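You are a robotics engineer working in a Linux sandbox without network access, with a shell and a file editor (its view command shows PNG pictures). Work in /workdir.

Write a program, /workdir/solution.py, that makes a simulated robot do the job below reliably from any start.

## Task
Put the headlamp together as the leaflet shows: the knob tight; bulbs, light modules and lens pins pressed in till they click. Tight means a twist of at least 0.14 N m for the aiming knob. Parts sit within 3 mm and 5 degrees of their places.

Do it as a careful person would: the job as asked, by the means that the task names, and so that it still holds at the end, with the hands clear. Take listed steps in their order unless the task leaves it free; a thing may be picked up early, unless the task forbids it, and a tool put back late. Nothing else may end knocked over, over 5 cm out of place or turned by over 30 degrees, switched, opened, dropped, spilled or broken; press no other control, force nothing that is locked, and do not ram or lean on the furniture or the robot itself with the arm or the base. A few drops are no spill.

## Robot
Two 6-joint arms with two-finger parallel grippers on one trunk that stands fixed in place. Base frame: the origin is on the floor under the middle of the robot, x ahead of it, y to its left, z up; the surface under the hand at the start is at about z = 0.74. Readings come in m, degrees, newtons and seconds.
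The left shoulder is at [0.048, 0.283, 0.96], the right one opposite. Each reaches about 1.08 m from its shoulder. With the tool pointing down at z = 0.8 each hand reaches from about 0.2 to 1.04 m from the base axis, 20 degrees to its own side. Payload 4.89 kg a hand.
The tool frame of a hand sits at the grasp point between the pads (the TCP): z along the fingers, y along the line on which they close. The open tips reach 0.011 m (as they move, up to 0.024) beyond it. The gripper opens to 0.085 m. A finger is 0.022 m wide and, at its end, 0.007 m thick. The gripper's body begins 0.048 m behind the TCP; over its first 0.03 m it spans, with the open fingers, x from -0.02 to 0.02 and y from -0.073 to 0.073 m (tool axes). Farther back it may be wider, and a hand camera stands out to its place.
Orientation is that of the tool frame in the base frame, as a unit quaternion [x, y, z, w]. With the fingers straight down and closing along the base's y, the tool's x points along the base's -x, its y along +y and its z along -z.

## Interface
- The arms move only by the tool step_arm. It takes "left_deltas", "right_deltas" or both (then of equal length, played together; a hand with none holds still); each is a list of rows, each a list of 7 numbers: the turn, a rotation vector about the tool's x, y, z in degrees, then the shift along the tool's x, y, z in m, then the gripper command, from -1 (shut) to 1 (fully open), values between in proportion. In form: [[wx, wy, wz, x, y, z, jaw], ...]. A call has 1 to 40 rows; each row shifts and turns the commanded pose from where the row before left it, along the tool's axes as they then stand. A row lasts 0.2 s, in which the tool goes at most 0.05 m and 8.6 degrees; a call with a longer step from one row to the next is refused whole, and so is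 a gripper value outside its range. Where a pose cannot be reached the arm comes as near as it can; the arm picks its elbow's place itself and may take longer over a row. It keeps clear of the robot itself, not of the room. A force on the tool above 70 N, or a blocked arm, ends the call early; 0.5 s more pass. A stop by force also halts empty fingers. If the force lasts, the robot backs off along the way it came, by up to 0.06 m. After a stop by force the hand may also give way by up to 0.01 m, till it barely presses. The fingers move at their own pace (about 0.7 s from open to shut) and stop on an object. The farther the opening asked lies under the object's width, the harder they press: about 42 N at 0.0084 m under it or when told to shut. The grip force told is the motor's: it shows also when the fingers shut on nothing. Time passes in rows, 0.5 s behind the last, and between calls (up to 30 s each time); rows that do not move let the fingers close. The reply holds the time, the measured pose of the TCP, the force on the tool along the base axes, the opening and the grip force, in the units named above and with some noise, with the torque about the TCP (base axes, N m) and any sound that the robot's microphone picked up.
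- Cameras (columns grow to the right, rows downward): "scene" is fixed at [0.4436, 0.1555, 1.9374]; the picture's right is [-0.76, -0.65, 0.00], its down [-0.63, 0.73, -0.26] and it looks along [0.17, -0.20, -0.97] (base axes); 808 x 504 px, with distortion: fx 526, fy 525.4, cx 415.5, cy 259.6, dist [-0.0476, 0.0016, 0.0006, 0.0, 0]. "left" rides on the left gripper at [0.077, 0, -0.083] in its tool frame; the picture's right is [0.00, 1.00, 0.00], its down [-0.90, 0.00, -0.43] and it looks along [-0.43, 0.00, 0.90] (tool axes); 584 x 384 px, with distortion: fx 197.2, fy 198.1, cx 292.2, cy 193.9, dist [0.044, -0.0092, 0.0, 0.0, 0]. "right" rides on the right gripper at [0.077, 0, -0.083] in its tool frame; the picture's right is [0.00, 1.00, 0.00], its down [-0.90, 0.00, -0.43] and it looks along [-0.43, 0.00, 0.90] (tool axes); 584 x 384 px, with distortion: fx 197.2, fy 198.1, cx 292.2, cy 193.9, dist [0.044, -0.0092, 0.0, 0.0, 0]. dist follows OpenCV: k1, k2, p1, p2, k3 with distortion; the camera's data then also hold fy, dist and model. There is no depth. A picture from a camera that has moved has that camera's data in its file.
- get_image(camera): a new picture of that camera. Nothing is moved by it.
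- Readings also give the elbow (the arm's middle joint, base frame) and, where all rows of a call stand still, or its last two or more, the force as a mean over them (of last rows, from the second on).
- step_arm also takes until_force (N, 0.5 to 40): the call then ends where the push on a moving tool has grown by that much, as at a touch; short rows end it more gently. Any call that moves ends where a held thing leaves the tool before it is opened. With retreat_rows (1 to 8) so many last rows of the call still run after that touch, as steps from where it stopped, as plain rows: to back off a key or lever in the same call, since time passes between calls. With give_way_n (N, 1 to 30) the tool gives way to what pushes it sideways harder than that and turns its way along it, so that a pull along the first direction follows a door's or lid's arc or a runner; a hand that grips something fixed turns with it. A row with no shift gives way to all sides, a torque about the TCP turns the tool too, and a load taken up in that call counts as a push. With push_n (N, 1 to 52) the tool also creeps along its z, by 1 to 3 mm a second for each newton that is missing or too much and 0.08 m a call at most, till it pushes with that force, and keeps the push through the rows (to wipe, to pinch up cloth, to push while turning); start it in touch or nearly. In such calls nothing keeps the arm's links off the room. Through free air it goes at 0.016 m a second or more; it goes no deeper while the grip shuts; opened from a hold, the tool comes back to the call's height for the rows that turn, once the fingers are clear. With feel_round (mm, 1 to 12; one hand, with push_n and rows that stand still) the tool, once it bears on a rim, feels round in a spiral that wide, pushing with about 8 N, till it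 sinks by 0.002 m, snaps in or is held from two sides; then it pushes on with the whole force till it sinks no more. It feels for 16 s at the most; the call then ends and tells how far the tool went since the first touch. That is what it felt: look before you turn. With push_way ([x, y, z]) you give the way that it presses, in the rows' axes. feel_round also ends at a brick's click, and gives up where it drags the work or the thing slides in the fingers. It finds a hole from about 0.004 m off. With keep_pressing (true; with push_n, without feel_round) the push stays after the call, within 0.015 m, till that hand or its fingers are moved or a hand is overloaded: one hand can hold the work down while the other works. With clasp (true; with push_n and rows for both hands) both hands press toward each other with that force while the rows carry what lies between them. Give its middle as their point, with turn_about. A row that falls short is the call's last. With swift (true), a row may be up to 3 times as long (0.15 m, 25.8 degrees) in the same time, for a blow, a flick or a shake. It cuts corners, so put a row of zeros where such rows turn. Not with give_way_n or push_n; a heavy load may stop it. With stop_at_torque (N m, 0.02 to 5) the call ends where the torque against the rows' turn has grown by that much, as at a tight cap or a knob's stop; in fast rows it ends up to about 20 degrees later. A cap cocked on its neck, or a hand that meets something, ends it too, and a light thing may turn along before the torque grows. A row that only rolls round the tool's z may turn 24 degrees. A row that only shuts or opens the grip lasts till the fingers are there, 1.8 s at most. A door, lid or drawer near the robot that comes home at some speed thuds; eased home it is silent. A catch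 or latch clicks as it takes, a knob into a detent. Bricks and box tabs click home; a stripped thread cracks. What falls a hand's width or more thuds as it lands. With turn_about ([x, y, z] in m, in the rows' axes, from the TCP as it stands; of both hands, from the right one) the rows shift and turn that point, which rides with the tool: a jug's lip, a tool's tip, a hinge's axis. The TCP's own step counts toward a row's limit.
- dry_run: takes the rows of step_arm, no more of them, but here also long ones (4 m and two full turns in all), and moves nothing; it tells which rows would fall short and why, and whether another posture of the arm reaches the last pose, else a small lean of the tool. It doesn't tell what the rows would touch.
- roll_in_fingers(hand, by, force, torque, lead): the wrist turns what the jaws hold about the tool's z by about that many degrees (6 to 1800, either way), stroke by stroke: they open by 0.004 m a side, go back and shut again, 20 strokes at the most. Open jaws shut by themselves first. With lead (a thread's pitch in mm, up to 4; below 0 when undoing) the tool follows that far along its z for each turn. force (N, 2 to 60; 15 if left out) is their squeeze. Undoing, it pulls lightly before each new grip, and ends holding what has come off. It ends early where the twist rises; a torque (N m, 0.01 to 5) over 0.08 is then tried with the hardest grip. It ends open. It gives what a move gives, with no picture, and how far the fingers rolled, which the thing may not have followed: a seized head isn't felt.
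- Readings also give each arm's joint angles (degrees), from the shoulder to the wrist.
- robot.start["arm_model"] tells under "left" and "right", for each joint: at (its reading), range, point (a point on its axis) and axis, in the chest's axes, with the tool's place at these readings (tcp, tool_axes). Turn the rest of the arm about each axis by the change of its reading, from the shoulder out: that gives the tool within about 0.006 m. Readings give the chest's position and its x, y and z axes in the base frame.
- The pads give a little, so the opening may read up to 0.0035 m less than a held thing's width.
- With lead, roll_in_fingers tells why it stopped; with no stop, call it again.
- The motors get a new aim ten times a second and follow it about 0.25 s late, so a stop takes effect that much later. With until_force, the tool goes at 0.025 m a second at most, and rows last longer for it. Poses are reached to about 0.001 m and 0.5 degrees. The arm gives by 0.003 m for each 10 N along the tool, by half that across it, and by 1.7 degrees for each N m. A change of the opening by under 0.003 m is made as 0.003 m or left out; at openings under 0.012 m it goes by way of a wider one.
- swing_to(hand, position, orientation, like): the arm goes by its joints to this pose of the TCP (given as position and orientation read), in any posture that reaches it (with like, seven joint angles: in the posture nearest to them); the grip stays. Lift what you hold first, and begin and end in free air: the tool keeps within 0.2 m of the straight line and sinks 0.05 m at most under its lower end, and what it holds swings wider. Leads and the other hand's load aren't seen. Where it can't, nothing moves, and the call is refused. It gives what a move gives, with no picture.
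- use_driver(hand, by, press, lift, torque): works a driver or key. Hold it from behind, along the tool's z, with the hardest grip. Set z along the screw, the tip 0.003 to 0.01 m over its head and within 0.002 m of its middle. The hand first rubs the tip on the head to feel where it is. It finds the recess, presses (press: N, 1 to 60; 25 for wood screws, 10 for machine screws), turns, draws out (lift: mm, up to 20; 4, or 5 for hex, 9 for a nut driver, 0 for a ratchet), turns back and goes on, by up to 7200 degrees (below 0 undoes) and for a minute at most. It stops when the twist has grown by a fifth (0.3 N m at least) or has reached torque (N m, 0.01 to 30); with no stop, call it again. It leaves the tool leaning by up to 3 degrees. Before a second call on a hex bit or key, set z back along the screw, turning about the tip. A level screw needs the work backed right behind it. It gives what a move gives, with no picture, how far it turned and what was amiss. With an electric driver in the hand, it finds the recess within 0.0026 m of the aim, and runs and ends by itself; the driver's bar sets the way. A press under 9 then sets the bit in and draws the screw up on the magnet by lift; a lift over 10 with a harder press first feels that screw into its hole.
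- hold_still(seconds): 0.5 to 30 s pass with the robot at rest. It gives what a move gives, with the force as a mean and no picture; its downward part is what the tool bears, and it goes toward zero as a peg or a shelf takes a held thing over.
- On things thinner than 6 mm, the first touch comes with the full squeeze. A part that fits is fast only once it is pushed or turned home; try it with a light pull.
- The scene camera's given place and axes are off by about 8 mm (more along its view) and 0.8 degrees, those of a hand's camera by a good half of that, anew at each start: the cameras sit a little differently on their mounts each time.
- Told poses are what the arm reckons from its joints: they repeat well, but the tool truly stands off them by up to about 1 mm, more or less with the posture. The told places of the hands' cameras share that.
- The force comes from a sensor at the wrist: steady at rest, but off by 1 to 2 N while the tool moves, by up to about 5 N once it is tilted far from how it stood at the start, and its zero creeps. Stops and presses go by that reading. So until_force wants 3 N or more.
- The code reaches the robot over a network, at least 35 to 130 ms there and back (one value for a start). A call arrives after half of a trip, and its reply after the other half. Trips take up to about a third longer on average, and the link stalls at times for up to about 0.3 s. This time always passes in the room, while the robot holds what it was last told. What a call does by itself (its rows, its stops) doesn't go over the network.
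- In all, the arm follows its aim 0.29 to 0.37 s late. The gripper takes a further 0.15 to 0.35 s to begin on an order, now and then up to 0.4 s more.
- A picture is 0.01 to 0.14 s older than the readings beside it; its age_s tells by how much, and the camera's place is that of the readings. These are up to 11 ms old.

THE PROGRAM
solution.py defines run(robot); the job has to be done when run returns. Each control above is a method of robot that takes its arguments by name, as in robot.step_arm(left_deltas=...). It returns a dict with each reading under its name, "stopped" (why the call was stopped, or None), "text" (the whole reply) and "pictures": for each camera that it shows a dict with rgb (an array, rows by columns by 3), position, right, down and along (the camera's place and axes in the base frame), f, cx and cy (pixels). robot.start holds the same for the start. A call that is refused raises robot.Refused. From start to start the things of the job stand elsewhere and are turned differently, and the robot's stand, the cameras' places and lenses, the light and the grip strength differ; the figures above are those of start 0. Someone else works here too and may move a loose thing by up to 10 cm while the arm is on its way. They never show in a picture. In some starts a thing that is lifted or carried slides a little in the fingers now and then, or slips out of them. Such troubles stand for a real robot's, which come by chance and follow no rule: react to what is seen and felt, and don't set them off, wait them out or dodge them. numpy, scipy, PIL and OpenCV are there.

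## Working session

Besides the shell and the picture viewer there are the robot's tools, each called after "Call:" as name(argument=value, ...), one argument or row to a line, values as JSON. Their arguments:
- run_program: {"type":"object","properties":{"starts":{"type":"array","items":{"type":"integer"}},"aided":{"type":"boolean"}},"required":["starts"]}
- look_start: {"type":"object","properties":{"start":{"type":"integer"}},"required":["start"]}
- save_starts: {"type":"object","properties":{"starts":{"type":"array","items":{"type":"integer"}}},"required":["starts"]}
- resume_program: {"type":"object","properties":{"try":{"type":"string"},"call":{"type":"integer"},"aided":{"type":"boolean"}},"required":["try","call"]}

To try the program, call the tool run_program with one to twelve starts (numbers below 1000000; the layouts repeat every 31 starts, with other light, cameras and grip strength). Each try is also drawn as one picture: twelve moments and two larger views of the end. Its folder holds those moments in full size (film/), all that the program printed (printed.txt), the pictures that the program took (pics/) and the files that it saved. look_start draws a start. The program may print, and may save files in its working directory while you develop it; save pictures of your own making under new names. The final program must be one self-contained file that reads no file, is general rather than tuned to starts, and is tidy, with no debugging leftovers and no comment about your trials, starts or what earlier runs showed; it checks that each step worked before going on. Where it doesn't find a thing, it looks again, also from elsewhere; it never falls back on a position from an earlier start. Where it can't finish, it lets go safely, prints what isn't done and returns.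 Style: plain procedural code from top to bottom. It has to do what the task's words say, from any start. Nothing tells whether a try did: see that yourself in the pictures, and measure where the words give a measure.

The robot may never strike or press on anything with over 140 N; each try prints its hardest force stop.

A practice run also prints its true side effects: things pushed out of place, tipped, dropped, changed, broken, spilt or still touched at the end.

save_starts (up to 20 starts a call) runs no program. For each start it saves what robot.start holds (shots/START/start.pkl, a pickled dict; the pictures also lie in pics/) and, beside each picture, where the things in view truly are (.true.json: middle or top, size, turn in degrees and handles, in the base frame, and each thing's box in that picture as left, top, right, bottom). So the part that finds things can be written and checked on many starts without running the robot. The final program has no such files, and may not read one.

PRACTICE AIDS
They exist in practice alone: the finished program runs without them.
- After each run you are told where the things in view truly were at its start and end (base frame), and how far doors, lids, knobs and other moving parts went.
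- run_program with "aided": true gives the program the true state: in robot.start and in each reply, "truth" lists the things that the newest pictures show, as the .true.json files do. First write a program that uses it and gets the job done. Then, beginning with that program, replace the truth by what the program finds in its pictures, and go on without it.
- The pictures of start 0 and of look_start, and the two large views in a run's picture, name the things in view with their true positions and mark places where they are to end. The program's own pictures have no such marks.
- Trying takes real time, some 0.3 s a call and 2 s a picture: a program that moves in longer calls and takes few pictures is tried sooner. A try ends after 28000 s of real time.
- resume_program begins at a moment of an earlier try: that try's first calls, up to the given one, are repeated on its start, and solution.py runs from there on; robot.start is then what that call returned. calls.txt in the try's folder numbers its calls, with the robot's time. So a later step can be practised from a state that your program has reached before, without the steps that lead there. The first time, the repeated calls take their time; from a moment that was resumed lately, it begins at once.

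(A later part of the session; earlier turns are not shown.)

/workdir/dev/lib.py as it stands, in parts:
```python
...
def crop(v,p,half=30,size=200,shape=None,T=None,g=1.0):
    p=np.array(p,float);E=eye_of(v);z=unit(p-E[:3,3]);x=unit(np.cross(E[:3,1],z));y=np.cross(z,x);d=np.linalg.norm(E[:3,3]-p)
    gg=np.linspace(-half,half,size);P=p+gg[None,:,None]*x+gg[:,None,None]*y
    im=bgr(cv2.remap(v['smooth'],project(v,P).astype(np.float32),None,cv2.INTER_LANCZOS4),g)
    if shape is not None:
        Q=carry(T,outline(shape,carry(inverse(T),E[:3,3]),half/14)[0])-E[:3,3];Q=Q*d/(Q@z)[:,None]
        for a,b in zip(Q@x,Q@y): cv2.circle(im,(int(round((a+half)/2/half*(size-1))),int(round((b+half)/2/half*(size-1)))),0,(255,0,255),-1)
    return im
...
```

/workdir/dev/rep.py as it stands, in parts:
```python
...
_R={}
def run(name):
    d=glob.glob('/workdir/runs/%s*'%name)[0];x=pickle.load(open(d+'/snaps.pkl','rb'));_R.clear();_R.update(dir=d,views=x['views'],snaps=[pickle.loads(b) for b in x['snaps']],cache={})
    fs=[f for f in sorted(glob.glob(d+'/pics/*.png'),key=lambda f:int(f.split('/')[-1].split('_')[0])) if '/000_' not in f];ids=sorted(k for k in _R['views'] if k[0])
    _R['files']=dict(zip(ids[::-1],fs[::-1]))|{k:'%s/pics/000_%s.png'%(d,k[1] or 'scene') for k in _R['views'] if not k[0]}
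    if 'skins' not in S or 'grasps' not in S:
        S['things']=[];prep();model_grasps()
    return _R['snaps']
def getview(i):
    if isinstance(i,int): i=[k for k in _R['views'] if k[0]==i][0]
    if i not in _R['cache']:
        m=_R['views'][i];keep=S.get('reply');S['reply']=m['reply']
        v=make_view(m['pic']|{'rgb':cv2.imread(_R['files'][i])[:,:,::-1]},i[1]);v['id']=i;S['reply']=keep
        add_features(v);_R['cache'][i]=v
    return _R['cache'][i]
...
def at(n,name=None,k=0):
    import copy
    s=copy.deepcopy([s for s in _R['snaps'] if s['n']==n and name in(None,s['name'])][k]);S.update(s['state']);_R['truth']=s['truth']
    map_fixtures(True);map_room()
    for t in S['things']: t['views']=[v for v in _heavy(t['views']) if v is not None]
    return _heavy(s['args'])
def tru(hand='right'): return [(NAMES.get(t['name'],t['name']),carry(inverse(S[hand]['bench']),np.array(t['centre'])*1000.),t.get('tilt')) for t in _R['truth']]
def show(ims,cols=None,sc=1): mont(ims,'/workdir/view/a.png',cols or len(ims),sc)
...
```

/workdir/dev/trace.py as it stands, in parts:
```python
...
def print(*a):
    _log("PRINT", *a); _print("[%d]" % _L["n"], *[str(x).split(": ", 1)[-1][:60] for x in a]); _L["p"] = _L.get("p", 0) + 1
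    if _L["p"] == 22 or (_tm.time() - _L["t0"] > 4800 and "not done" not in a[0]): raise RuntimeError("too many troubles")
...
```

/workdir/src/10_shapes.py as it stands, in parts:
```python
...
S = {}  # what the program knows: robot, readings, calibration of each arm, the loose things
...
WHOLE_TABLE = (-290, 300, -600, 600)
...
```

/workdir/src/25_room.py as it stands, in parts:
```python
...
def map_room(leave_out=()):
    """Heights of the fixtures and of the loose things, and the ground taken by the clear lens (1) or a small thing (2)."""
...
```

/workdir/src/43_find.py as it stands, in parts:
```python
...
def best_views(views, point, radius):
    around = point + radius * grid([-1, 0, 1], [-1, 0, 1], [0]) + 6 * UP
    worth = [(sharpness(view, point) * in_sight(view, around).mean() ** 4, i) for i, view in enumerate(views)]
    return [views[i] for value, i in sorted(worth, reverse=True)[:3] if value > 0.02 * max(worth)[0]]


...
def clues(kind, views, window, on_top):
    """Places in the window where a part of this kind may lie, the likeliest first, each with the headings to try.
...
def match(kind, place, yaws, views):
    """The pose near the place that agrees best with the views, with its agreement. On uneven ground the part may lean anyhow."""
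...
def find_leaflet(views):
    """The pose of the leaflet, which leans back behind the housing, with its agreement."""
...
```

```bash
cd /workdir && cat src/25_room.py src/30_motion.py src/42_fit.py
```

```text
# ---------------------------------------------------------------- free room above the bench

MAP_CORNER = np.array([-400, -720])
MAP_SIZE = (900, 1440)
MARGINS = (0, 1, 2, 3, 5, 8, 14)


def disc(radius):
    return (np.hypot(*np.mgrid[-radius:radius + 1, -radius:radius + 1]) <= radius + 0.3).astype(np.uint8)


def skin(shape, step):
    """Points all over the shape's surface."""
    corners = np.array([[[x - max(a, b if form == "cone" else 0), y - (b if form == "box" else max(a, b)), z0],
                         [x + max(a, b if form == "cone" else 0), y + (b if form == "box" else max(a, b)), z1]]
                        for form, x, y, z0, z1, a, b, _ in shape])
    low, high = corners[:, 0].min(0), corners[:, 1].max(0)
    points = grid(*(np.linspace(a, b, int((b - a) / step) + 2) for a, b in zip(low, high))).astype(np.float32)
    d = depth(shape, points)
    return points[(d < 0.15) & (d > -step)]


def model_parts():
    """For each kind of part: its skin, a few points that span it, and coloured spots with their normals."""
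    S["skins"], S["hulls"], S["spots"] = {}, {}, {}
    for kind, shape in PARTS.items():
        points = S["skins"][kind] = skin(shape, 1.2 if kind in PLATES else 0.7)
        cells = np.floor(points / (14 if kind in PLATES else 5))
        order = np.argsort(-np.linalg.norm(points, axis=1))
        S["hulls"][kind] = points[order[np.unique(cells[order], axis=0, return_index=True)[1]]]
        spots = np.random.default_rng(0).choice(points, 4000)
        normals = np.stack([depth(shape, spots + d) - depth(shape, spots - d) for d in 1.5 * np.eye(3)], -1) / 3
        solids = [body for body in shape if body[-1] != "hole"]
        colours = np.array([body[-1] for body in solids])[np.argmin([depth([body], spots) for body in solids], axis=0)]
        picks = {colour: np.flatnonzero((colours == colour) & (abs(normals).max(1) > 0.55))[:70] for colour in set(colours)}
        S["spots"][kind] = {colour: (spots[i], unit(normals[i])) for colour, i in picks.items()}


def stamp(points):
    """The heights of a body seen from above, widened by each margin, and where they belong in the map."""
    cells = np.round(points[:, :2] - MAP_CORNER).astype(int)
    inside = ((cells > MARGINS[-1]) & (cells < np.array(MAP_SIZE) - MARGINS[-1] - 1)).all(1)
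    if not inside.any():
        return (slice(None), slice(0), slice(0)), np.zeros((len(MARGINS), 0, 0), np.float32)
    cells, low = cells[inside], cells[inside].min(0) - MARGINS[-1]
    patch = np.full(cells.max(0) - low + MARGINS[-1] + 1, -100, np.float32)
    np.maximum.at(patch, tuple((cells - low).T), points[inside, 2])
    patch = cv2.morphologyEx(patch, cv2.MORPH_CLOSE, np.ones((3, 3), np.uint8))
    window = (slice(None), *(slice(a, a + n) for a, n in zip(low, patch.shape)))
    return window, np.array([cv2.dilate(patch, disc(margin)) for margin in MARGINS])


def map_fixtures(leaflet_known):
    """Heights of the table, the fixtures, the wall, what may stand at the sides, and wherever the leaflet may lean."""
    x, y = np.mgrid[:MAP_SIZE[0], :MAP_SIZE[1]] + MAP_CORNER[:, None, None]
    ground = np.where(x > TABLE[0] - 10, 0, -100).astype(np.float32)
    ground[abs(y) > TABLE[3] + 30] = 90
    if not leaflet_known:
        ground = np.where((x > 150) & (abs(y) < 480), np.minimum((x - 150) * 2, 290), ground)
    ground[x > TABLE[1] + 30] = 800
    for _, cx, cy, _, top, a, b, colour in (body for shape in FIXTURES + [MASK_RAILS] for body in shape if body[0] == "box"):
        area = (abs(x - cx) <= a) & (abs(y - cy) <= b)
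        if colour != "hole":
            ground[area] = np.maximum(ground[area], top)
    ground[(abs(x) < 54) & (abs(y) < 116)] = 36.5
    ground[np.hypot(x - STUD[0], y - STUD[1]) < 3] = 62
    S["fixed heights"] = np.array([cv2.dilate(ground.astype(np.float32), disc(margin)) for margin in MARGINS])


def map_room(leave_out=()):
    """Heights of the fixtures and of the loose things, and the ground taken by the clear lens (1) or a small thing (2)."""
    heights, S["taken"] = S["fixed heights"].copy(), np.zeros(MAP_SIZE, np.uint8)
    for thing in S["things"]:
        if thing["pose"] is not None and not thing["hand"] and not any(thing is other for other in leave_out):
            if thing.get("stamped") is not thing["pose"]:
                thing["stamped"], thing["stamp"] = thing["pose"], stamp(carry(thing["pose"], S["skins"][thing["kind"]]))
            window, patch = thing["stamp"]
            heights[window] = np.maximum(heights[window], patch)
            S["taken"][window[1:]][patch[MARGINS.index(5)] > -100] |= {"mask": 0, "clear lens": 1}.get(thing["kind"], 2)
    S["heights"] = heights
    S["wide heights"] = cv2.dilate(np.ascontiguousarray(heights[-1, ::10, ::10]), disc(4))


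def read_map(layer, points):
    cells = np.clip(np.round(points[..., :2] - MAP_CORNER), 0, np.array(MAP_SIZE) - 1).astype(int)
    return layer[cells[..., 0], cells[..., 1]]


def height_at(points, margin=0):
    return read_map(S["heights"][MARGINS.index(margin)], points)


def under_ear(points):
    """Whether the points lie in the open room under one of the housing's ears."""
    return (abs(abs(points[..., 0]) - 78) < 17) & (abs(abs(points[..., 1]) - 70) < 15) & (points[..., 2] < 44)


def headroom(T, points, margin):
    """By how much the lowest of the points, carried by each pose, clears what lies within the margin."""
    rows = shifted(T, np.r_[0.5 - MAP_CORNER, 0])[..., :3, :].astype(np.float32)
    x, y, z = (rows[..., i, :] @ np.c_[points, np.ones(len(points))].T.astype(np.float32) for i in range(3))
    cells = x.astype(np.int32) * MAP_SIZE[1] + y.astype(np.int32)
    return (z - S["heights"][MARGINS.index(margin)].take(cells, mode="clip")).min(-1)


def arm_room(hand, T):
    """By how much the wrist and the forearm clear the bench at each tool pose; far below zero where the arm cannot be."""
    joints, links = joints_for(hand, T)
    possible = ((joints > JOINT_LIMITS[0]) & (joints < JOINT_LIMITS[1])).all(-1)
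    links = np.nan_to_num(links)
    possible &= ((links[..., 0] > 240) | (links[..., 2] > 880)).all(-1)
    for name in SIDE:
        axis = np.linalg.norm((links - arm_base(name))[..., :2], axis=-1)
        possible &= ((axis > 190) | (links[..., 2] > 1150))[..., :3].all(-1)
    world = carry(inverse(S[hand]["bench"]), links)
    cells = np.clip(np.round((world[..., :2] - MAP_CORNER) / 10), 0, np.array(S["wide heights"].shape) - 1).astype(int)
    return np.where(possible, (world[..., 2] - 60 - S["wide heights"][cells[..., 0], cells[..., 1]]).min(-1), -1e3)


def lift_needed(T, width, load, gap):
    """How far each tool pose must be raised for the hand and its load to pass everything, even a stray bowl, with that gap."""
    fingers, body = hand_points(width)
    world = carry(T, np.concatenate([fingers[::2], body, load]))
    return np.maximum(gap + np.maximum(height_at(world, MARGINS[-1]), 36) - world[..., 2], 0).max(-1)


# ---------------------------------------------------------------- moving

class Trouble(Exception):
    """A step did not go as planned, and may be tried again."""


class Miss(Trouble):
    """A held thing did not go into its place."""


class Stuck(Exception):
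    """There is no way to go on."""


def act(control, **arguments):
    try:
        S["reply"] = getattr(S["robot"], control)(**arguments)
    except S["robot"].Refused as refusal:
        raise Trouble(f"the robot refused: {refusal}")
    S["clicked"] |= any(word in S["reply"]["text"].partition("heard")[2] for word in ("snap", "click"))
    return S["reply"]


def told_tool(hand):
    reply = S["reply"]
    return pose(np.array(reply[hand + "_position"]) * 1000, Rotation.from_quat(reply[hand + "_orientation"]).as_matrix())


def tool(hand):
    return inverse(S[hand]["bench"]) @ told_tool(hand)


def opening(hand):
    return S["reply"][hand + "_opening"] * 1000


def held(hand):
    return next((thing for thing in S["things"] if thing["hand"] == hand), None)


def load_points(hand):
    thing = held(hand)
    return carry(inverse(thing["grasp"]), S["hulls"][thing["kind"]]) if thing else np.zeros((0, 3))


def play(hand, poses, **options):
    """Runs one row for each pose. Tells why the move ended early, or None."""
    jaw = float(np.clip(S[hand]["jaw"] / FULLY_OPEN * 2 - 1, -1, 1))
    steps = inverse(np.concatenate([tool(hand)[None], poses[:-1]])) @ poses
    rows = np.c_[Rotation.from_matrix(steps[:, :3, :3]).as_rotvec(degrees=True), steps[:, :3, 3] / 1000]
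    rows = [row + [jaw] for row in np.where(abs(rows) < 1e-7, 0, rows).tolist()]
    for first in range(0, len(rows), 40):
        stopped = act("step_arm", **{hand + "_deltas": rows[first:first + 40]}, **options)["stopped"]
        if stopped:
            break
    thing = held(hand)
    if thing and (opening(hand) < 2 or "left the tool" in (stopped or "")):
        T = tool(hand) @ inverse(thing["grasp"])
        thing.update(hand=None, pose=None, last=T[:3, 3], dropped=T)
        raise Trouble(f"the {thing['kind']} slipped out of the fingers")
    return stopped


def along(path, speed, ease=True):
    """Poses along a path, a row apart, setting out and arriving gently."""
    turns = Rotation.from_matrix(path[:, :3, :3])
    steps = turns[:-1].inv() * turns[1:]
    effort = np.maximum(np.linalg.norm(np.diff(path[:, :3, 3], axis=0), axis=1) / speed, np.degrees(steps.magnitude()) / 8)
    effort = np.r_[0, np.cumsum(effort + 1e-6)]
    count = int(np.ceil(effort[-1])) + 2 * (ease and effort[-1] > 0.7)
    rates = np.minimum(np.minimum(np.arange(count) + 1, count - np.arange(count)) / 3, 1) if ease else np.ones(count)
    at = np.interp(np.cumsum(rates) / rates.sum() * effort[-1], effort, np.arange(len(path)))
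    i = np.minimum(at.astype(int), len(path) - 2)
    part = (at - i)[:, None]
    return pose(path[i, :3, 3] * (1 - part) + path[i + 1, :3, 3] * part,
                (turns[i] * Rotation.from_rotvec(steps[i].as_rotvec() * part)).as_matrix())


def move(hand, goal, speed=25, **options):
    """Goes straight to a pose, at so many mm a row."""
    return play(hand, along(np.array([tool(hand), goal]), speed, "until_force" not in options), **options)


def descend(hand, goal, beyond):
    """Feels its way straight down to a pose and that much beyond. Tells whether it touched, and how far above the pose."""
    high = tool(hand)[2, 3] - goal[2, 3]
    slow = min(high, 14)
    levels = np.r_[np.linspace(high, slow, int((high - slow) / 5) + 2)[1:], np.linspace(slow, -beyond, int((slow + beyond) / 1.6) + 2)[1:]]
    touched = play(hand, shifted(goal, levels[:, None] * UP), until_force=4.5)
    return bool(touched), tool(hand)[2, 3] - goal[2, 3]


def rise(hand, by):
    move(hand, shifted(tool(hand), by * UP), 12)


def straight_down(hand):
    return (-tool(hand)[2, :3]).tolist()


def settle(hand, goal):
    """Takes out what is left of the way to a pose; of the last millimetre only a part, since the joints stick and then jump."""
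    for _ in range(3):
        error = inverse(tool(hand)) @ goal
        far = np.linalg.norm(error[:3, 3])
        if far > 0.5 or angle_of(error[:3, :3]) > 0.45:
            move(hand, shifted(goal, (tool(hand) - goal)[:3, 3] * 0.4 * (far < 1.5)))


def set_jaw(hand, width):
    S[hand]["jaw"] = width
    play(hand, tool(hand)[None])


def route(hand, start, goal, width, load, gap):
    """A path from over the start to over the goal that keeps as low as the gap allows, or None."""
    ends = joints_for(hand, np.array([start, goal]))[0]
    if np.isnan(ends).any():
        return None
    span = np.linalg.norm(goal[:3, 3] - start[:3, 3])
    s = np.linspace(0, 1, 2 + int(max(span / 8, abs(ends[1] - ends[0]).max() / 2.5)))[:, None]
    swung = tool_for(hand, ends[0] + s * (ends[1] - ends[0]))
    straight = pose(start[:3, 3] + s * (goal[:3, 3] - start[:3, 3]), swung[:, :3, :3])
    for path in (straight, swung):
        for extra in (0, 40, 100):
            room = arm_room(hand, path)
            level = path[:, 2, 3] + np.maximum(lift_needed(path, width, load, gap + extra), np.where(room > -500, 10 - room, 0))
            level = (level - 4 * abs(np.arange(len(s)) - np.arange(len(s))[:, None])).max(1)
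            raised = shifted(path, (level - path[:, 2, 3])[:, None] * UP)
            steps = abs(np.diff(joints_for(hand, raised)[0], axis=0))
            if (arm_room(hand, raised)[1:] > 0).all() and steps.max() < 20:
                return raised
    return None


def travel(hand, goal, width=None):
    """Goes up, across and down to a pose in free air, and opens empty fingers to that width on the way."""
    if not S[OTHER[hand]]["parked"] and not S[hand]["parking"]:
        park(OTHER[hand])
    map_room()
    S[hand]["parked"] = False
    loaded = held(hand) is not None
    path = route(hand, tool(hand), goal, max(opening(hand), width or 0), load_points(hand), 14 if loaded else 20)
    if path is None:
        raise Trouble("there is no way to the next pose")
    if path[0, 2, 3] > tool(hand)[2, 3] + 2:
        move(hand, path[0], 20)
    if width is not None:
        S[hand]["jaw"] = width
    stopped = play(hand, along(np.concatenate([tool(hand)[None], path[1:]]), 30 if loaded else 42))
    if not stopped and path[-1, 2, 3] > goal[2, 3] + 0.5:
        stopped = move(hand, goal, 15)
    if stopped or np.linalg.norm(tool(hand)[:3, 3] - goal[:3, 3]) > 8:
        raise Trouble(f"the {hand} arm did not get to its pose ({stopped})")


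def park(hand):
    S[hand]["parking"] = True
    try:
        travel(hand, tool_for(hand, np.array([[-60.0, -10, 112, 102, 90, -30]]))[0])
    finally:
        S[hand]["parking"] = False
    S[hand]["parked"] = True


# ---------------------------------------------------------------- finding the parts

# Ranges of warmth, greenness and brightness, with the table as white.
COLOURS = {"dark": ((-0.2, 0.12), (-0.07, 0.07), (0.01, 0.62)), "white": ((-0.1, 0.1), (-0.05, 0.05), (1.12, 4)),
           "glass": ((-0.18, 0.05), (-0.05, 0.05), (0.75, 2)), "metal": ((-0.25, 0.2), (-0.06, 0.06), (0.2, 4)),
           "clear": ((-0.2, 0.3), (-0.05, 0.05), (0.55, 2)), "amber": ((0.9, 3), (-0.15, 0.1), (0.2, 2)),
           "blue": ((-0.5, -0.2), (-0.06, 0.06), (0.65, 2)), "green": ((-1, 0), (0.22, 2), (0.1, 1.3)),
           "red": ((0.6, 3), (-2, -0.33), (0.1, 1.2)), "gold": ((0.2, 1.6), (0.03, 0.5), (0.3, 2)),
           "paper": ((-0.1, 0.2), (-0.05, 0.05), (1.05, 4)), "black": ((-0.25, 1), (-0.1, 0.1), (0.01, 0.58))}


def add_features(view):
    """Adds each pixel's tint, relative to the table, and the direction of its edge as a doubled angle."""
    table = grid(np.arange(-260, 400, 15), np.arange(-590, 590, 15), [0])
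    table = table[(height_at(table, 14) == 0) & in_sight(view, table)]
    shown = sample(view["smooth"], project(view, table)) if len(table) > 30 else view["smooth"][view["free"] > 0]
    rgb = view["smooth"] / np.median(shown, axis=0).astype(np.float32)
    light = rgb.mean(2)
    view["tint"] = np.dstack([(rgb[..., 0] - rgb[..., 2]) / light, 1.5 * (rgb[..., 1] / light - 1), np.log(light)])
    gx, gy = (cv2.Sobel(np.sqrt(rgb), -1, *way, scale=1 / 8) for way in ((1, 0), (0, 1)))
    energy = (gx * gx + gy * gy).sum(2)
    floor = 0.016 ** 2 + 4 * np.median(energy[view["free"] > 0])
    view["edges"] = np.dstack([(gx * gx - gy * gy).sum(2), 2 * (gx * gy).sum(2)]) * (view["free"] / (energy + floor))[..., None]


def likeness(tint, colour):
    low, high = np.array(COLOURS[colour]).T
    low[2], high[2] = np.log([low[2], high[2]])
    return np.exp(-((np.maximum(np.maximum(low - tint, tint - high), 0) / [0.09, 0.07, 0.15]) ** 2).sum(-1))


def in_sight(view, points, margin=0):
    """Which points the camera sees past its own hand and past what is in the height map."""
    eye = eye_of(view)
    seen = (sample(view["free"], project(view, points)) > 0) & (carry(inverse(eye), points)[..., 2] > 30)
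    ray = eye[:3, 3] - points
    ray = ray / np.maximum(ray[..., 2:], 0.3 * np.linalg.norm(ray, axis=-1, keepdims=True))
    for rise in (2, 6, 11, 17, 24, 32, 42, 53, 65):
        above = points + rise * ray
        seen &= (above[..., 2] > height_at(above, margin)) | under_ear(above)
    return seen


def fit_part(kind, T, views, spread, spans, frame=None):
    """Fits a part's pose to the edges in the views. It is expected within spread (turns and shifts in the frame) of T."""
    shape, step = PARTS[kind], 6 if kind in PLATES else 2.5
    frame = pose(T[:3, 3]) if frame is None else frame
    x, in_frame = np.zeros(6), inverse(frame) @ T

    def moved(x):
        return frame @ pose(x[3:], twist(x[:3])) @ in_frame

    def residuals(dx):
        return np.concatenate([(project(view, carry(moved(x + dx), m[0])) * m[1]).sum(1) - m[2] for view, m in matches])

    for span in spans:
        matches = [(view, match_edges(view, shape, moved(x), span, step)) for view in views]
        weight = np.concatenate([m[3] * in_sight(view, carry(moved(x), m[0])) for view, m in matches])
        if weight.sum() > 3:
            x = x + robust_step(residuals, weight, np.array(spread, float), x, max(span / 4, 0.4))[0]
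    return moved(x)
```

```bash
cd /workdir && cat dev/trace.py dev/rep.py dev/tr.sh; W=190 bash dev/tr.sh 021_start11 555 700 | head -120
```

```text
# ---- practice tracing
import pickle as _pk, time as _tm, base64 as _b64, traceback as _tb, sys as _sys
np.set_printoptions(precision=1, suppress=True, linewidth=200)
_L = {"n": 0, "f": None, "views": {}, "snaps": [], "truth": [], "d": 0, "t0": _tm.time()}
_NAMES = {'headlamp mask': 'mask', 'polished headlamp lens': 'clear lens', 'reflector bowl': 'bowl', 'running light module': 'light module'}
def _log(*a):
    if _L["f"] is None: _L["f"] = open("trace.txt", "w")
    _L["f"].write("%4d %6.1f %4d " % (_L["n"], S["reply"].get("time_s", 0), _tm.time() - _L["t0"]) + " " * _L["d"] + " ".join(str(x) for x in a) + "\n"); _L["f"].flush()
def _ps(T):
    if T is None: return "None"
    return "%s t%.0f y%.0f" % (T[:3, 3], np.degrees(np.arccos(np.clip(T[2, 2], -1, 1))), np.degrees(np.arctan2(T[1, 2], T[0, 2]) if abs(T[2, 2]) < .98 else np.arctan2(T[1, 0], T[0, 0])))
def _tr(kind, T, hand="right"):
    c = [(carry(inverse(S[hand]["bench"]), np.array(t["centre"]) * 1000.), t) for t in _L["truth"] if _NAMES.get(t["name"], t["name"]) == kind]
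    if not c or T is None: return ""
    p, t = min(c, key=lambda c: np.linalg.norm(c[0] - T[:3, 3]))
    return "<err %s tilt %s>" % (T[:3, 3] - p, t.get("tilt"))
def _th(t):
    return "%s#%d %s s%.2f %s" % (t["kind"], [i for i, o in enumerate(S["things"]) if o is t][0], _ps(t["pose"]), t["score"], _tr(t["kind"], t["pose"]))
def _light(x):
    if isinstance(x, dict):
        if "smooth" in x and "K" in x: return ("VIEW", x.get("id"))
        for i, t in enumerate(S["things"]):
            if x is t: return ("THING", i)
        return {k: _light(v) for k, v in x.items()}
    if isinstance(x, (list, tuple)): return type(x)(_light(v) for v in x)
    return x
def _snap(name, args):
    st = {k: _light(S[k]) for k in ("bench", "left", "right", "mistakes", "hands", "leaflet known") if k in S}
    st["things"] = [{k: _light(v) for k, v in t.items() if "stamp" not in k} for t in S["things"]]
    st["reply"] = {k: v for k, v in S["reply"].items() if k not in ("pictures", "arm_model")}
    _L["snaps"].append(_pk.dumps(dict(n=_L["n"], name=name, args=_light(args), state=st, truth=_L["truth"])))
def _save():
    _pk.dump(dict(views=_L["views"], snaps=_L["snaps"]), open("snaps.pkl", "wb"))
_act = act
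def act(control, **a):
    _L["n"] += 1
    try: r = _act(control, **a)
    except Trouble as e:
        _log("REFUSED", control, e); raise
    if r.get("truth"): _L["truth"] = r["truth"]
    hand = a.get("hand") or ("left" if "left_deltas" in a else "right")
    opts = {k: (len(v) if "deltas" in k else v) for k, v in a.items() if k not in ("push_way", "hand")}
    T = tool(hand) if "bench" in S[hand] else pose()
    extra = [l for l in r["text"].split("\n") if any(w in l for w in ("heard", "felt", "sank", "short", "rolled")) and "stopped" not in l]
    _log(".", hand[0], *opts.values() if len(opts) == 1 else [opts], "->", T[:3, 3], "lean %.1f" % np.degrees(np.arccos(min(1, -T[2, 2]))), "w%.1f" % opening(hand), "F", np.array(r[hand + "_contact_force"]), (r["stopped"] or "")[:230], *extra)
    return r
_mv = make_view
def make_view(picture, hand):
    v = _mv(picture, hand); v["id"] = (_L["n"], hand)
    _L["views"][v["id"]] = dict(pic={k: x for k, x in picture.items() if k != "rgb"}, reply={k: x for k, x in S["reply"].items() if hand and k.startswith(hand)})
    return v
class _Robot:
    def __init__(s, r): s.r = r
    def __getattr__(s, k): return getattr(s.r, k)
    def get_image(s, **a):
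        _L["n"] += 1; r = s.r.get_image(**a)
        if r.get("truth"): _L["truth"] = r["truth"]
        _log("* picture", a["camera"]); return r
def _wrap(name, before=None, after=None, snap=True):
    if name not in globals(): return
    f = globals()[name]
    def g(*a, **k):
        if snap: _snap(name, a)
        _log(">", name, before(*a, **k) if before else ""); _L["d"] += 1
        try: r = f(*a, **k)
        except Trouble as e:
            _L["d"] -= 1; _log("!", name, e); raise
        _L["d"] -= 1
        if after: _log("<", name, after(r, *a))
        return r
    globals()[name] = g
_gr = lambda G: "g%s lean %.1f" % (G[:3, 3], np.degrees(np.arctan2(-G[0, 2], -G[2, 2])) if abs(G[1, 2]) < abs(G[0, 2]) else np.degrees(np.arctan2(-G[1, 2], -G[2, 2])))
_wrap("calibrate", lambda h, v, t: h, lambda r, h, v, t: "%.2f %s" % (r, S[h]["errors"]))
_wrap("search", lambda v, w: "%d views %s" % (len(v), np.array(w)), lambda r, v, w: "".join("\n        " + _th(t) for t in S["things"] if not t["done"] and not t["hand"] and (t["pose"] is None or w == WHOLE_TABLE)))
_wrap("review", lambda v, t: _th(t), lambda r, v, t: _th(t))
_wrap("do_step", lambda k, g, *a: "%s %s" % (k, g[:3, 3]), lambda r, *a: _save())
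_wrap("next_move", lambda t, *a: _th(t), lambda r, *a: "DRAG %s %s %s" % (r[1][0], _ps(r[1][1]), r[1][2]) if r[2] is None else "%s cost %.1f %s %s w%s tool %s; targets %s" % (r[0]["kind"], r[1][0], r[1][1], _gr(r[1][3]), r[1][4], _ps(r[1][2]), np.array([t["onward"] for t in r[2]])))
_wrap("pick", lambda t, *a: _th(t), lambda r, t, *a: _th(t))
_wrap("check_grasp", lambda t, *a: _gr(t["grasp"]), lambda r, t, *a: "%s %s" % (_gr(t["grasp"]), _tr(t["kind"], tool(t["hand"]) @ inverse(t["grasp"]), t["hand"])))
_wrap("best_place", None, lambda r, *a: "%s final %s tool %s" % (_ps(r[0]["pose"]), r[0]["final"], _ps(r[1])))
_wrap("put", None, lambda r, t, *a: "%s %s" % (r, _th(t)))
_wrap("descend", lambda h, g, *a, **k: g[:3, 3], lambda r, *a: "%s %.1f" % r, snap=False)
_wrap("inspect", None, lambda r, t, *a: "%s %s" % (r, _th(t)))
_wrap("set_down"); _wrap("press_on_top"); _wrap("drag"); _wrap("survey")
_sv = survey
def survey(*a):
    _L["s"] = _L.get("s", 0) + 1
    if _L["s"] > 7: raise RuntimeError("too many surveys")
    return _sv(*a)
_wrap("finish")
_print = print
def print(*a):
    _log("PRINT", *a); _print("[%d]" % _L["n"], *[str(x).split(": ", 1)[-1][:60] for x in a]); _L["p"] = _L.get("p", 0) + 1
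    if _L["p"] == 22 or (_tm.time() - _L["t0"] > 4800 and "not done" not in a[0]): raise RuntimeError("too many troubles")
_run = run
def run(robot):
    try:
        if _RESUME:
            st = _pk.loads(_b64.b64decode(_RESUME)); _L["n"] = st["n"]
            def resumed():
                S.update({k: v for k, v in st["state"].items() if k != "reply"})
                for t in S["things"]: t["views"] = []
                map_fixtures(True); map_room()
            globals()["get_to_know_bench"] = resumed
            del STEPS[:sum(t["done"] and t["kind"] != "leaflet" for t in st["state"]["things"])]
        if _STEPS: del STEPS[_STEPS:]
        _run(_Robot(robot))
    except Exception:
        _log(_tb.format_exc()); _print(_tb.format_exc()[-300:])
    finally:
        _save(); _print("calls", _L["n"], "real", int(_tm.time() - _L["t0"]))
exec(open('/workdir/dev/lib.py').read())
_R={}
def run(name):
    d=glob.glob('/workdir/runs/%s*'%name)[0];x=pickle.load(open(d+'/snaps.pkl','rb'));_R.clear();_R.update(dir=d,views=x['views'],snaps=[pickle.loads(b) for b in x['snaps']],cache={})
    fs=[f for f in sorted(glob.glob(d+'/pics/*.png'),key=lambda f:int(f.split('/')[-1].split('_')[0])) if '/000_' not in f];ids=sorted(k for k in _R['views'] if k[0])
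    _R['files']=dict(zip(ids[::-1],fs[::-1]))|{k:'%s/pics/000_%s.png'%(d,k[1] or 'scene') for k in _R['views'] if not k[0]}
    if 'skins' not in S or 'grasps' not in S:
        S['things']=[];prep();model_grasps()
    return _R['snaps']
def getview(i):
    if isinstance(i,int): i=[k for k in _R['views'] if k[0]==i][0]
    if i not in _R['cache']:
        m=_R['views'][i];keep=S.get('reply');S['reply']=m['reply']
        v=make_view(m['pic']|{'rgb':cv2.imread(_R['files'][i])[:,:,::-1]},i[1]);v['id']=i;S['reply']=keep
        add_features(v);_R['cache'][i]=v
    return _R['cache'][i]
def _heavy(x):
    if isinstance(x,tuple) and len(x)==2 and isinstance(x[0],str) and x[0]=='VIEW': return getview(x[1]) if x[1] in _R['views'] else None
    if isinstance(x,tuple) and len(x)==2 and isinstance(x[0],str) and x[0]=='THING': return S['things'][x[1]]
    if isinstance(x,dict): return {k:_heavy(v) for k,v in x.items()}
    if isinstance(x,(list,tuple)): return type(x)(_heavy(v) for v in x)
    return x
def at(n,name=None,k=0):
    import copy
    s=copy.deepcopy([s for s in _R['snaps'] if s['n']==n and name in(None,s['name'])][k]);S.update(s['state']);_R['truth']=s['truth']
    map_fixtures(True);map_room()
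    for t in S['things']: t['views']=[v for v in _heavy(t['views']) if v is not None]
    return _heavy(s['args'])
def tru(hand='right'): return [(NAMES.get(t['name'],t['name']),carry(inverse(S[hand]['bench']),np.array(t['centre'])*1000.),t.get('tilt')) for t in _R['truth']]
def show(ims,cols=None,sc=1): mont(ims,'/workdir/view/a.png',cols or len(ims),sc)
def thingcrop(v,kind,T,half=None,size=240,g=1.0):
    half=half or (150 if kind in PLATES else 45 if kind in COVERS+('bowl',) else 30)
    return np.vstack([crop(v,T[:3,3],half,size,g=g),crop(v,T[:3,3],half,size,PARTS[kind],T,g=g)])
# usage: tr.sh run from to [v]   (v: with robot calls)
f=$(ls -d /workdir/runs/$1*/ | head -1)trace.txt
awk -v a=$2 -v b=$3 '$1+0>=a && $1+0<=b && $1 ~ /^[0-9]+$/' $f | grep -v "> best_place\|> put\|> inspect\|\* picture\|> check_grasp\|> review\|> next_move\|> pick\|> descend\|> search\|< search\|PRINT" | (if [ -z "$4" ]; then grep -v " \. [lr] "; else cat; fi) | sed -E 's/^ *([0-9]+) +[0-9.]+ +[0-9]+ +/\1 /; s/stopped in row [0-9]+ \((left|right) hand\): //; s/the force on the tool changed by as much as was asked.*row/TOUCH/; s/the commanded pose[^.;]*//; s/(left|right)_deltas/n/; s/  +/ /g; s/white bulb/wb/g; s/light module/mod/g' | cut -c1-${W:-190}
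557 < descend False 0.3
562 ! pick the fingers shut to 0 mm, not on the bowl
567 < review bowl#10 [201.1 207.7 20.1] t57 y-14 s0.37 <err [184.9 133.7 -25.9] tilt 0>
567 < next_move bowl cost 6.1 left g[-13.3 0. 15.4] lean -60.0 w58 tool [207.2 208.5 39.5] t171 y161; targets [0. 3.1 3.1]
573 < descend True 9.8
573 ! pick the fingers met something 10 mm over the bowl
578 < review bowl#10 [207.3 196.2 24.2] t58 y-22 s0.45 <err [191.2 122.3 -21.8] tilt 0>
582 < review bowl#10 None s0.45 
582 > survey 
610 < review bowl#10 [ 83.4 284.6 27.4] t131 y-0 s0.41 <err [ 67.3 210.6 -18.6] tilt 0>
614 < review bowl#10 [-84.8 105.5 13.1] t46 y-180 s0.44 <err [-100.9 31.6 -32.9] tilt 0>
619 < review bowl#10 [-222. 71.9 46.1] t132 y0 s0.45 <err [-238.1 -2.1 0.1] tilt 0>
623 < review bowl#10 [-111.1 -49.6 29.6] t131 y180 s0.58 <err [-128.2 -48.6 -16.4] tilt 0>
627 < review bowl#10 [66.3 -9.5 78. ] t157 y177 s0.54 <err [49.3 -8.5 32. ] tilt 0>
631 < review bowl#10 [ -49.8 -143.5 67. ] t51 y176 s0.54 <err [ -66.9 -142.5 21. ] tilt 0>
636 < review bowl#10 [110.2 -90.4 18.7] t52 y0 s0.49 <err [ 93.2 -89.4 -27.2] tilt 0>
640 < review bowl#10 [ 97.1 -97.7 20.1] t57 y160 s0.32 <err [ 80. -96.7 -25.9] tilt 0>
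640 < next_move bowl cost 4.9 right g[11.6 0. 14.4] lean 60.0 w58 tool [ 90.9 -97.6 37.5] t171 y155; targets [0. 3. 3.2]
643 ! pick the bowl is not where it was
648 < review bowl#10 [ 8.1 -28.5 79.5] t22 y56 s0.39 <err [ -9. -27.5 33.5] tilt 0>
652 < review bowl#10 [-96.6 9.6 39. ] t64 y180 s0.63 <err [-113.7 10.6 -7. ] tilt 0>
656 < review bowl#10 [-161.9 -75.1 14.2] t52 y44 s0.49 <err [-179. -74.1 -31.8] tilt 0>
660 < review bowl#10 [-160.7 -73.2 14.9] t2 y-138 s0.38 <err [-177.8 -72.2 -31.1] tilt 0>
660 < next_move bowl cost 0.6 right g[ 2.5 0. 26. ] lean -0.0 w58 tool [-159.3 -73.6 41. ] t178 y164; targets [0]
664 < descend False -0.0
668 ! pick the fingers shut to 0 mm, not on the bowl
673 < review bowl#10 [-153.6 -78.2 18. ] t180 y42 s0.42 <err [-170.7 -77.2 -28. ] tilt 0>
677 < review mask#13 [-175.1 -0.4 16.8] t0 y0 s0.83 <err [-0.2 0.4 -0.2] tilt 0>
682 < review projector lens#11 [-192.6 94.6 32.2] t0 y1 s0.80 <err [-0.7 -0.5 0.2] tilt 0>
682 < next_move projector lens cost 0.0 left g[-0. -0. 9.] lean -0.0 w58 tool [-192.5 94.6 41.2] t180 y30; targets [0 0 4 4 4 4 4 4 4 4]
682 < next_move projector lens cost 0.0 left g[-0. -0. 9.] lean -0.0 w58 tool [-192.5 94.6 41.2] t180 y30; targets [0 0 4 4 4 4 4 4 4 4]
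682 < next_move projector lens cost 0.0 left g[-0. -0. 9.] lean -0.0 w58 tool [-192.5 94.6 41.2] t180 y30; targets [0 0 4 4 4 4 4 4 4 4]
685 < descend False 0.3
689 < pick projector lens#11 [-192.6 94.6 32.2] t0 y2 s0.80 <err [ -0.7 0.5 -11.8] tilt 0>
689 < best_place [-170. 325. 31.] t0 y0 final False tool [-170. 325. 40.] t180 y40
693 < check_grasp g[-2.9 0.2 10.6] lean 0.3 <err [-1.4 -2.5 -1.8] tilt 1>
693 < best_place [-170. 325. 31.] t0 y0 final False tool [-167.7 326.7 41.6] t180 y40
697 < descend True -1.2
699 < put False projector lens#11 [-170. 325. 31.] t0 y0 s0.80 <err [-2.3 -1.1 0. ] tilt 0>
```

```bash
cd /workdir && W=190 bash dev/tr.sh 021_start11 440 556 | grep -i "bowl" | head -40; grep -n "bowl#" runs/021_start11/trace.txt | head -5
```

```text
490 > do_step bowl [17. 74. 46.]
494 < review bowl#8 [118.1 8.1 17.9] t0 y3 s0.64 <err [ 0.1 0.2 -0. ] tilt 0>
494 < next_move bowl cost 1.2 left g[-2.5 0. 21. ] lean -0.0 w58 tool [115.9 9.2 38.9] t180 y155; targets [0]
505 < pick bowl#8 [118.2 8.1 18. ] t0 y3 s0.64 <err [ 0.2 1.2 -12. ] tilt 0>
520 < inspect True bowl#8 [17. 74. 46.] t0 y0 s0.64 <err [0.9 0. 0. ] tilt 0>
520 < put True bowl#8 [17. 74. 46.] t0 y0 s0.64 <err [0.9 0. 0. ] tilt 0>
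520 > do_step bowl [17. 0. 46.]
524 < review bowl#9 [ 3.4 445.6 17.8] t0 y-1 s0.60 <err [-0.9 0.6 -0.2] tilt 0>
524 < next_move bowl cost 0.1 left g[ 0. 0. 21.] lean -0.0 w58 tool [ 3.4 445.6 38.8] t180 y-144; targets [0]
533 < pick bowl#9 [ 3.7 445.8 17.5] t0 y-1 s0.60 <err [ -0.6 0.8 -11.5] tilt 0>
545 < inspect True bowl#9 [17. 0. 46.] t0 y0 s0.60 <err [-0.1 1. 0. ] tilt 0>
545 < put True bowl#9 [17. 0. 46.] t0 y0 s0.60 <err [-0.1 1. 0. ] tilt 0>
545 > do_step bowl [ 17. -74. 46.]
550 < review bowl#10 [193.4 199.7 20. ] t57 y1 s0.42 <err [177.3 125.7 -25.9] tilt 0>
550 < next_move bowl cost 4.6 left g[-11.6 0. 14.4] lean -60.0 w58 tool [199.5 203.7 37. ] t163 y-85; targets [0. 3.1 3.1]
51:        bowl#8 [118.5   8.1  17.9] t0 y2 s0.60 <err [ 0.5  0.1 -0. ] tilt 0>
52:        bowl#9 [  3.7 444.9  17.9] t0 y1 s0.55 <err [-0.6 -0.1 -0.1] tilt 0>
53:        bowl#10 [200.7 215.1  20.1] t57 y-17 s0.62 <err [ 82.7 207.1   2.1] tilt 0>
117:        bowl#8 [118.5   8.1  17.9] t0 y2 s0.60 <err [ 0.5  0.1 -0. ] tilt 0>
118:        bowl#9 [  3.7 444.9  17.9] t0 y1 s0.55 <err [-0.6 -0.1 -0.1] tilt 0>
```

```bash
cd /workdir && cat > /tmp/a.py <<'E'
exec(open('dev/rep.py').read())
sn=run('021_start11')
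a=at(550,'next_move')
print([(n,p.round(),t) for n,p,t in tru() if n=='bowl'])
for s in sn[:12]:
    print(s['n'],s['name'],[(t['name'],np.round(t['centre'],3),t.get('tilt')) for t in s['truth'] if 'bowl' in t['name']])
ks=[k for k in sorted(k for k in _R['views'] if k[0]) if 545<k[0]<580]
print(ks)
ims=[]
for k in ks[:8]:
    v=getview(k); ims.append(crop(v,np.array([200,210,20.]),80,330))
show(ims,4)
E
python3 /tmp/a.py; cat shots/11/pics/*scene*.true.json | head -c 2500
```

```text
[('bowl', array([-99., 447.,  20.]), 58), ('bowl', array([16., 74., 46.]), 0), ('bowl', array([17., -1., 46.]), 0)]
0 survey []
33 calibrate [('reflector bowl', array([0.66, 0.47, 0.76]), 58), ('reflector bowl', array([0.87, 0.03, 0.76]), 0), ('reflector bowl', array([0.76, 0.47, 0.76]), 0)]
33 calibrate [('reflector bowl', array([0.66, 0.47, 0.76]), 58), ('reflector bowl', array([0.87, 0.03, 0.76]), 0), ('reflector bowl', array([0.76, 0.47, 0.76]), 0)]
33 calibrate [('reflector bowl', array([0.66, 0.47, 0.76]), 58), ('reflector bowl', array([0.87, 0.03, 0.76]), 0), ('reflector bowl', array([0.76, 0.47, 0.76]), 0)]
33 search [('reflector bowl', array([0.66, 0.47, 0.76]), 58), ('reflector bowl', array([0.87, 0.03, 0.76]), 0), ('reflector bowl', array([0.76, 0.47, 0.76]), 0)]
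33 do_step [('reflector bowl', array([0.66, 0.47, 0.76]), 58), ('reflector bowl', array([0.87, 0.03, 0.76]), 0), ('reflector bowl', array([0.76, 0.47, 0.76]), 0)]
38 review [('reflector bowl', array([0.66, 0.47, 0.76]), 58), ('reflector bowl', array([0.87, 0.03, 0.76]), 0), ('reflector bowl', array([0.76, 0.47, 0.76]), 0)]
38 search [('reflector bowl', array([0.66, 0.47, 0.76]), 58), ('reflector bowl', array([0.87, 0.03, 0.76]), 0), ('reflector bowl', array([0.76, 0.47, 0.76]), 0)]
42 review [('reflector bowl', array([0.66, 0.47, 0.76]), 58), ('reflector bowl', array([0.87, 0.03, 0.76]), 0), ('reflector bowl', array([0.76, 0.47, 0.76]), 0)]
42 search [('reflector bowl', array([0.66, 0.47, 0.76]), 58), ('reflector bowl', array([0.87, 0.03, 0.76]), 0), ('reflector bowl', array([0.76, 0.47, 0.76]), 0)]
42 survey [('reflector bowl', array([0.66, 0.47, 0.76]), 58), ('reflector bowl', array([0.87, 0.03, 0.76]), 0), ('reflector bowl', array([0.76, 0.47, 0.76]), 0)]
66 search [('reflector bowl', array([0.66, 0.47, 0.76]), 58), ('reflector bowl', array([0.87, 0.03, 0.76]), 0), ('reflector bowl', array([0.76, 0.47, 0.76]), 0)]
[(547, 'left'), (550, 'left'), (553, 'left'), (565, 'left'), (567, 'left'), (569, 'left'), (576, 'left'), (578, 'left')]
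{"time_s": 0.0, "things": [{"name": "reflector bowl", "centre": [0.656, 0.467, 0.76], "size": [0.058, 0.058, 0.036], "yaw": -177.0, "tilt": 58, "foot_top_z": [0.721, 0.799], "box": [282, 162, 299, 182]}, {"name": "reflector bowl", "centre": [0.873, 0.028, 0.758], "size": [0.058, 0.058, 0.036], "yaw": -1.0, "tilt": 0, "foot_top_z": [0.74, 0.776], "box": [456, 154, 477, 175]}, {"name": "reflector bowl", "centre": [0.759, 0.465, 0.758], "size": [0.058, 0.058, 0.036], "yaw": -100.0, "tilt": 0, "foot_top_z": [0.74, 0.776], "box": [297, 134, 310, 152]}, {"name": "projector lens", "centre": [0.563, 0.115, 0.772], "size": [0.058, 0.058, 0.026], "yaw": 90.0, "tilt": 0, "foot_top_z": [0.759, 0.785], "box": [381, 240, 403, 261]}, {"name": "amber cover", "centre": [0.642, 0.223, 0.766], "size": [0.058, 0.058, 0.015], "yaw": 94.0, "tilt": 0, "foot_top_z": [0.758, 0.773], "box": [357, 199, 378, 220]}, {"name": "headlamp mask", "centre": [0.58, 0.02, 0.757], "size": [0.242, 0.118, 0.005], "yaw": -90.0, "tilt": 0, "foot_top_z": [0.754, 0.759], "box": [377, 224, 478, 298]}, {"name": "polished headlamp lens", "centre": [0.754, -0.29, 0.77], "size": [0.252, 0.176, 0.033], "yaw": -90.0, "tilt": 0, "foot_top_z": [0.754, 0.787], "box": [507, 207, 613, 286]}, {"name": "white bulb", "centre": [0.857, 0.426, 0.748], "size": [0.018, 0.018, 0.04], "yaw": -152.0, "tilt": 96, "foot_top_z": [0.736, 0.761], "box": [330, 119, 343, 128]}, {"name": "white bulb", "centre": [0.843, 0.359, 0.748], "size": [0.018, 0.018, 0.04], "yaw": 99.0, "tilt": 96, "foot_top_z": [0.736, 0.761], "box": [352, 128, 359, 141]}, {"name": "amber bulb", "centre": [0.878, 0.229, 0.748], "size": [0.018, 0.018, 0.04], "yaw": 150.0, "tilt": 96, "foot_top_z": [0.736, 0.761], "box": [395, 137, 408, 145]}, {"name": "running light module",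 "centre": [0.849, -0.084, 0.747], "size": [0.026, 0.014, 0.048], "yaw": 98.0, "tilt": 90, "foot_top_z": [0.74, 0.754], "box": [494, 180, 506, 193]}, {"name": "running light module", "centre": [0.512, -0.186, 0.747], "size": [0.026, 0.014, 0.048], "yaw": 174.0, "tilt": 90, "foot_top_z": [0.74, 0.754], "box": [479, 306, 499, 322]}, {"name": "running light module", "centre": [0.543, -0.481, 0.747], "size": [0.026, 0.014, 0.048], "yaw": -51.0, "tilt": 90, "foot_top_z": [0.74, 0.754], "box": [595, 353, 608, 360]}, {"name": "running light module", "centre": [0.677, -0.448, 0.747], "size": [0.026, 0.014, 0.048], "yaw": 91.0, "tilt": 90, "foot_top_z": [0.74, 0.754], "box": [599, 287, 612, 295]
```

View /workdir/view/a.png

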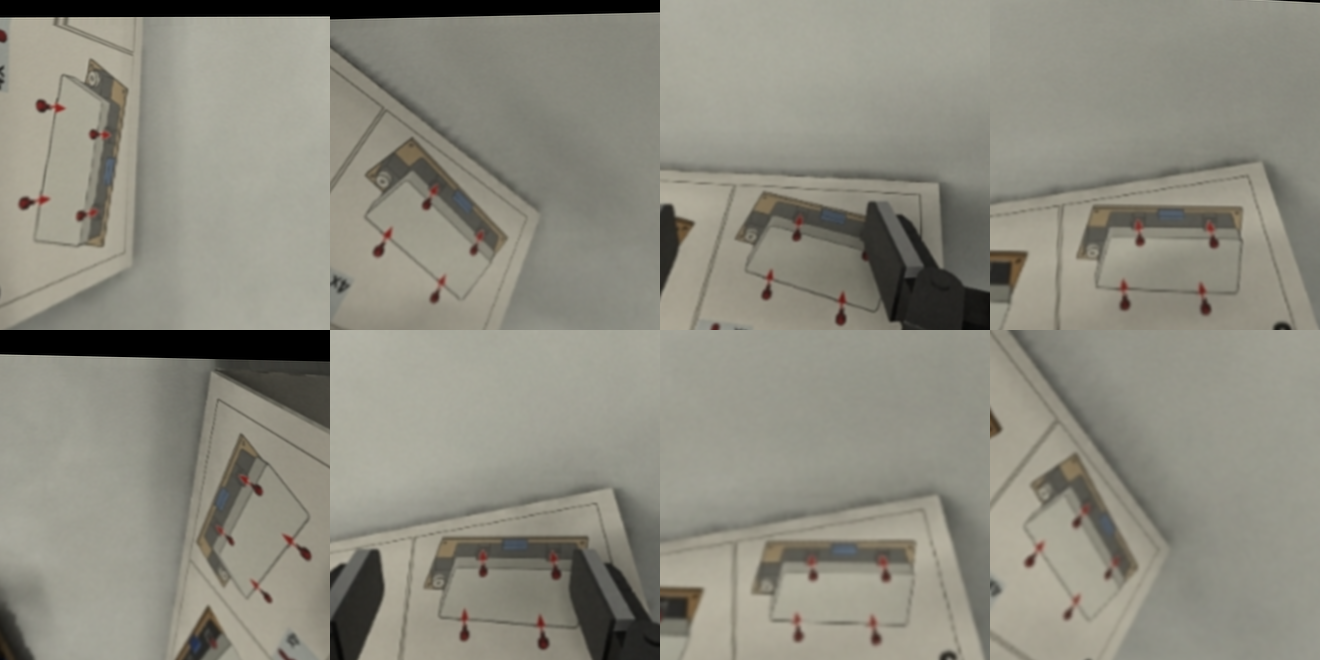

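```bash
cd /workdir && cat > /tmp/a.py <<'E'
exec(open('dev/rep.py').read())
sn=run('021_start11')
a=at(33,'search')
views,win=a
print([ (t['kind'],t['pose'][:3,3].round(), np.degrees(np.arctan2(t['pose'][1,1],t['pose'][0,1]))) for t in S['things'] if t['kind']=='leaflet'])
print(find_leaflet(views))
ims=[]
T=[t['pose'] for t in S['things'] if t['kind']=='leaflet']
for v in best_views(views,np.array([-99,447,20.]),25):
    print(v['id']);ims.append(crop(v,np.array([-99,447,20.]),70,300))
sc=cv2.imread('runs/021_start11/pics/000_scene.png')[:,:,::-1]
ims.append(cv2.resize(sc,(480,300))[:, 90:390])
show(ims,4)
map_room()
for p,y in clues('bowl',views,WHOLE_TABLE,False): print(p, round(match('bowl',p,y,views)[0],2))
print(match('bowl',np.array([-99,447,0.]),np.arange(0,360,20),views))
E
python3 /tmp/a.py; sed -n 40,70p runs/021_start11/trace.txt | cut -c1-150
```

```text
[('leaflet', array([270., -42., 137.]), np.float64(89.05965610710733))]
(np.float64(0.16222122366255692), array([[  0.49,   0.03,  -0.87, 267.17],
       [ -0.01,   1.  ,   0.03, -52.99],
       [  0.87,  -0.01,   0.49, 139.09],
       [  0.  ,   0.  ,   0.  ,   1.  ]]))
(22, 'left')
(24, 'left')
(18, 'left')
[-92. 454.   0.] 0.38
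[ -8. 434.   0.] 0.63
[ 16. 444.   0.] 0.63
[102. 408.   0.] 0.29
[136.   2.   0.] 0.6
[-114.  440.    0.] 0.38
[ 90. 340.   0.] 0.32
[126.  26.   0.] 0.46
[-68. 464.   0.] 0.23
[-114.  468.    0.] 0.27
[-192.  114.    0.] 0.44
[ -8. 460.   0.] 0.63
(np.float64(0.3816209710492693), array([[  0.11,   0.98,  -0.14, -98.02],
       [ -0.53,   0.18,   0.83, 446.76],
       [  0.84,  -0.02,   0.54,  20.01],
       [  0.  ,   0.  ,   0.  ,   1.  ]]))
  33   86.8  112 < calibrate 0.39 [ 0.4  0.1  0.3  0.9 -5.5 -8.2  0.  -5.1  0.1  0.  -1.5]
  33   86.8  118 > search 15 views [-290  300 -600  600]
  33   86.8  265 < search 
        knob#0 [211.9 260.1  13. ] t90 y-94 s0.51 
        white bulb#1 [ 87.9 339.4   8.5] t96 y38 s0.46 <err [-0.3  0.5  0.5] tilt 96>
        white bulb#2 [101.9 406.    8.5] t96 y-93 s0.43 <err [-0.4  0.1  0.5] tilt 96>
        amber bulb#3 [123.8 208.9   8.5] t96 y89 s0.46 <err [ 0.6 -0.   0.5] tilt 96>
        light module#4 [-243.1 -205.6    7. ] t90 y84 s0.69 <err [-0.   0.3  0. ] tilt 90>
        light module#5 [-211.7 -500.5    7. ] t90 y-141 s0.69 <err [ 0.6  0.4 -0. ] tilt 90>
        light module#6 [  94.6 -104.6    6.1] t88 y8 s0.67 <err [ 0.6 -0.5 -0.9] tilt 90>
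        light module#7 [ -78.4 -467.9    7. ] t90 y1 s0.65 <err [-0.2  0.1 -0. ] tilt 90>
        bowl#8 [118.5   8.1  17.9] t0 y2 s0.60 <err [ 0.5  0.1 -0. ] tilt 0>
        bowl#9 [  3.7 444.9  17.9] t0 y1 s0.55 <err [-0.6 -0.1 -0.1] tilt 0>
        bowl#10 [200.7 215.1  20.1] t57 y-17 s0.62 <err [ 82.7 207.1   2.1] tilt 0>
        projector lens#11 [-191.9   95.2   31.4] t0 y2 s0.60 <err [ 0.   0.  -0.6] tilt 0>
        amber cover#12 [-112.9  202.9   25.5] t0 y4 s0.74 <err [-0.1 -0.2 -0.5] tilt 0>
        mask#13 [-174.8   -0.6   15.9] t0 y0 s0.72 <err [ 0.2 -0.7 -1.1] tilt 0>
        clear lens#14 [  -0.8 -310.3   30.6] t0 y-0 s0.61 <err [ 0.3 -0.3  0.6] tilt 0>
        lens pin#15 [-260.1  -54.2    8. ] t90 y78 s0.62 <err [-0.1  0.7 -0. ] tilt 90>
        lens pin#16 [-245.8 -336.1    8. ] t90 y86 s0.60 <err [  3.3 -81.3  -0. ] tilt 90>
        lens pin#17 [-249.4 -254.9    8. ] t90 y-179 s0.57 <err [-0.3 -0.1  0. ] tilt 90>
        lens pin#18 [-120.  -362.5    8. ] t90 y-74 s0.53 <err [ 129.1 -107.7    0. ] tilt 90>
  33   86.8  265 > do_step knob [   0. -147.   60.]
  34  121.8  286  . r 21 -> [-374.6 -727.4  315.1] lean 0.1 w85.2 F [0.4 0.2 0. ] 
  35  126.7  290  . l 21 -> [233.6 272.7 108. ] lean 20.0 w85.7 F [-1.5 -0.4  2.8] 
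  36  126.7  290  * picture left
  37  130.8  293  . l 16 -> [219.2 236.5 107.4] lean 20.0 w85.2 F [-0.4 -0.5 -1.1] 
  38  130.8  294  * picture left
  38  130.8  294  > review knob#0 [211.9 260.1  13. ] t90 y-94 s0.51 
  38  130.8  294   > search 2 views [ 41.9 381.9  90.1 430.1]
  38  130.8  301   < search 
```

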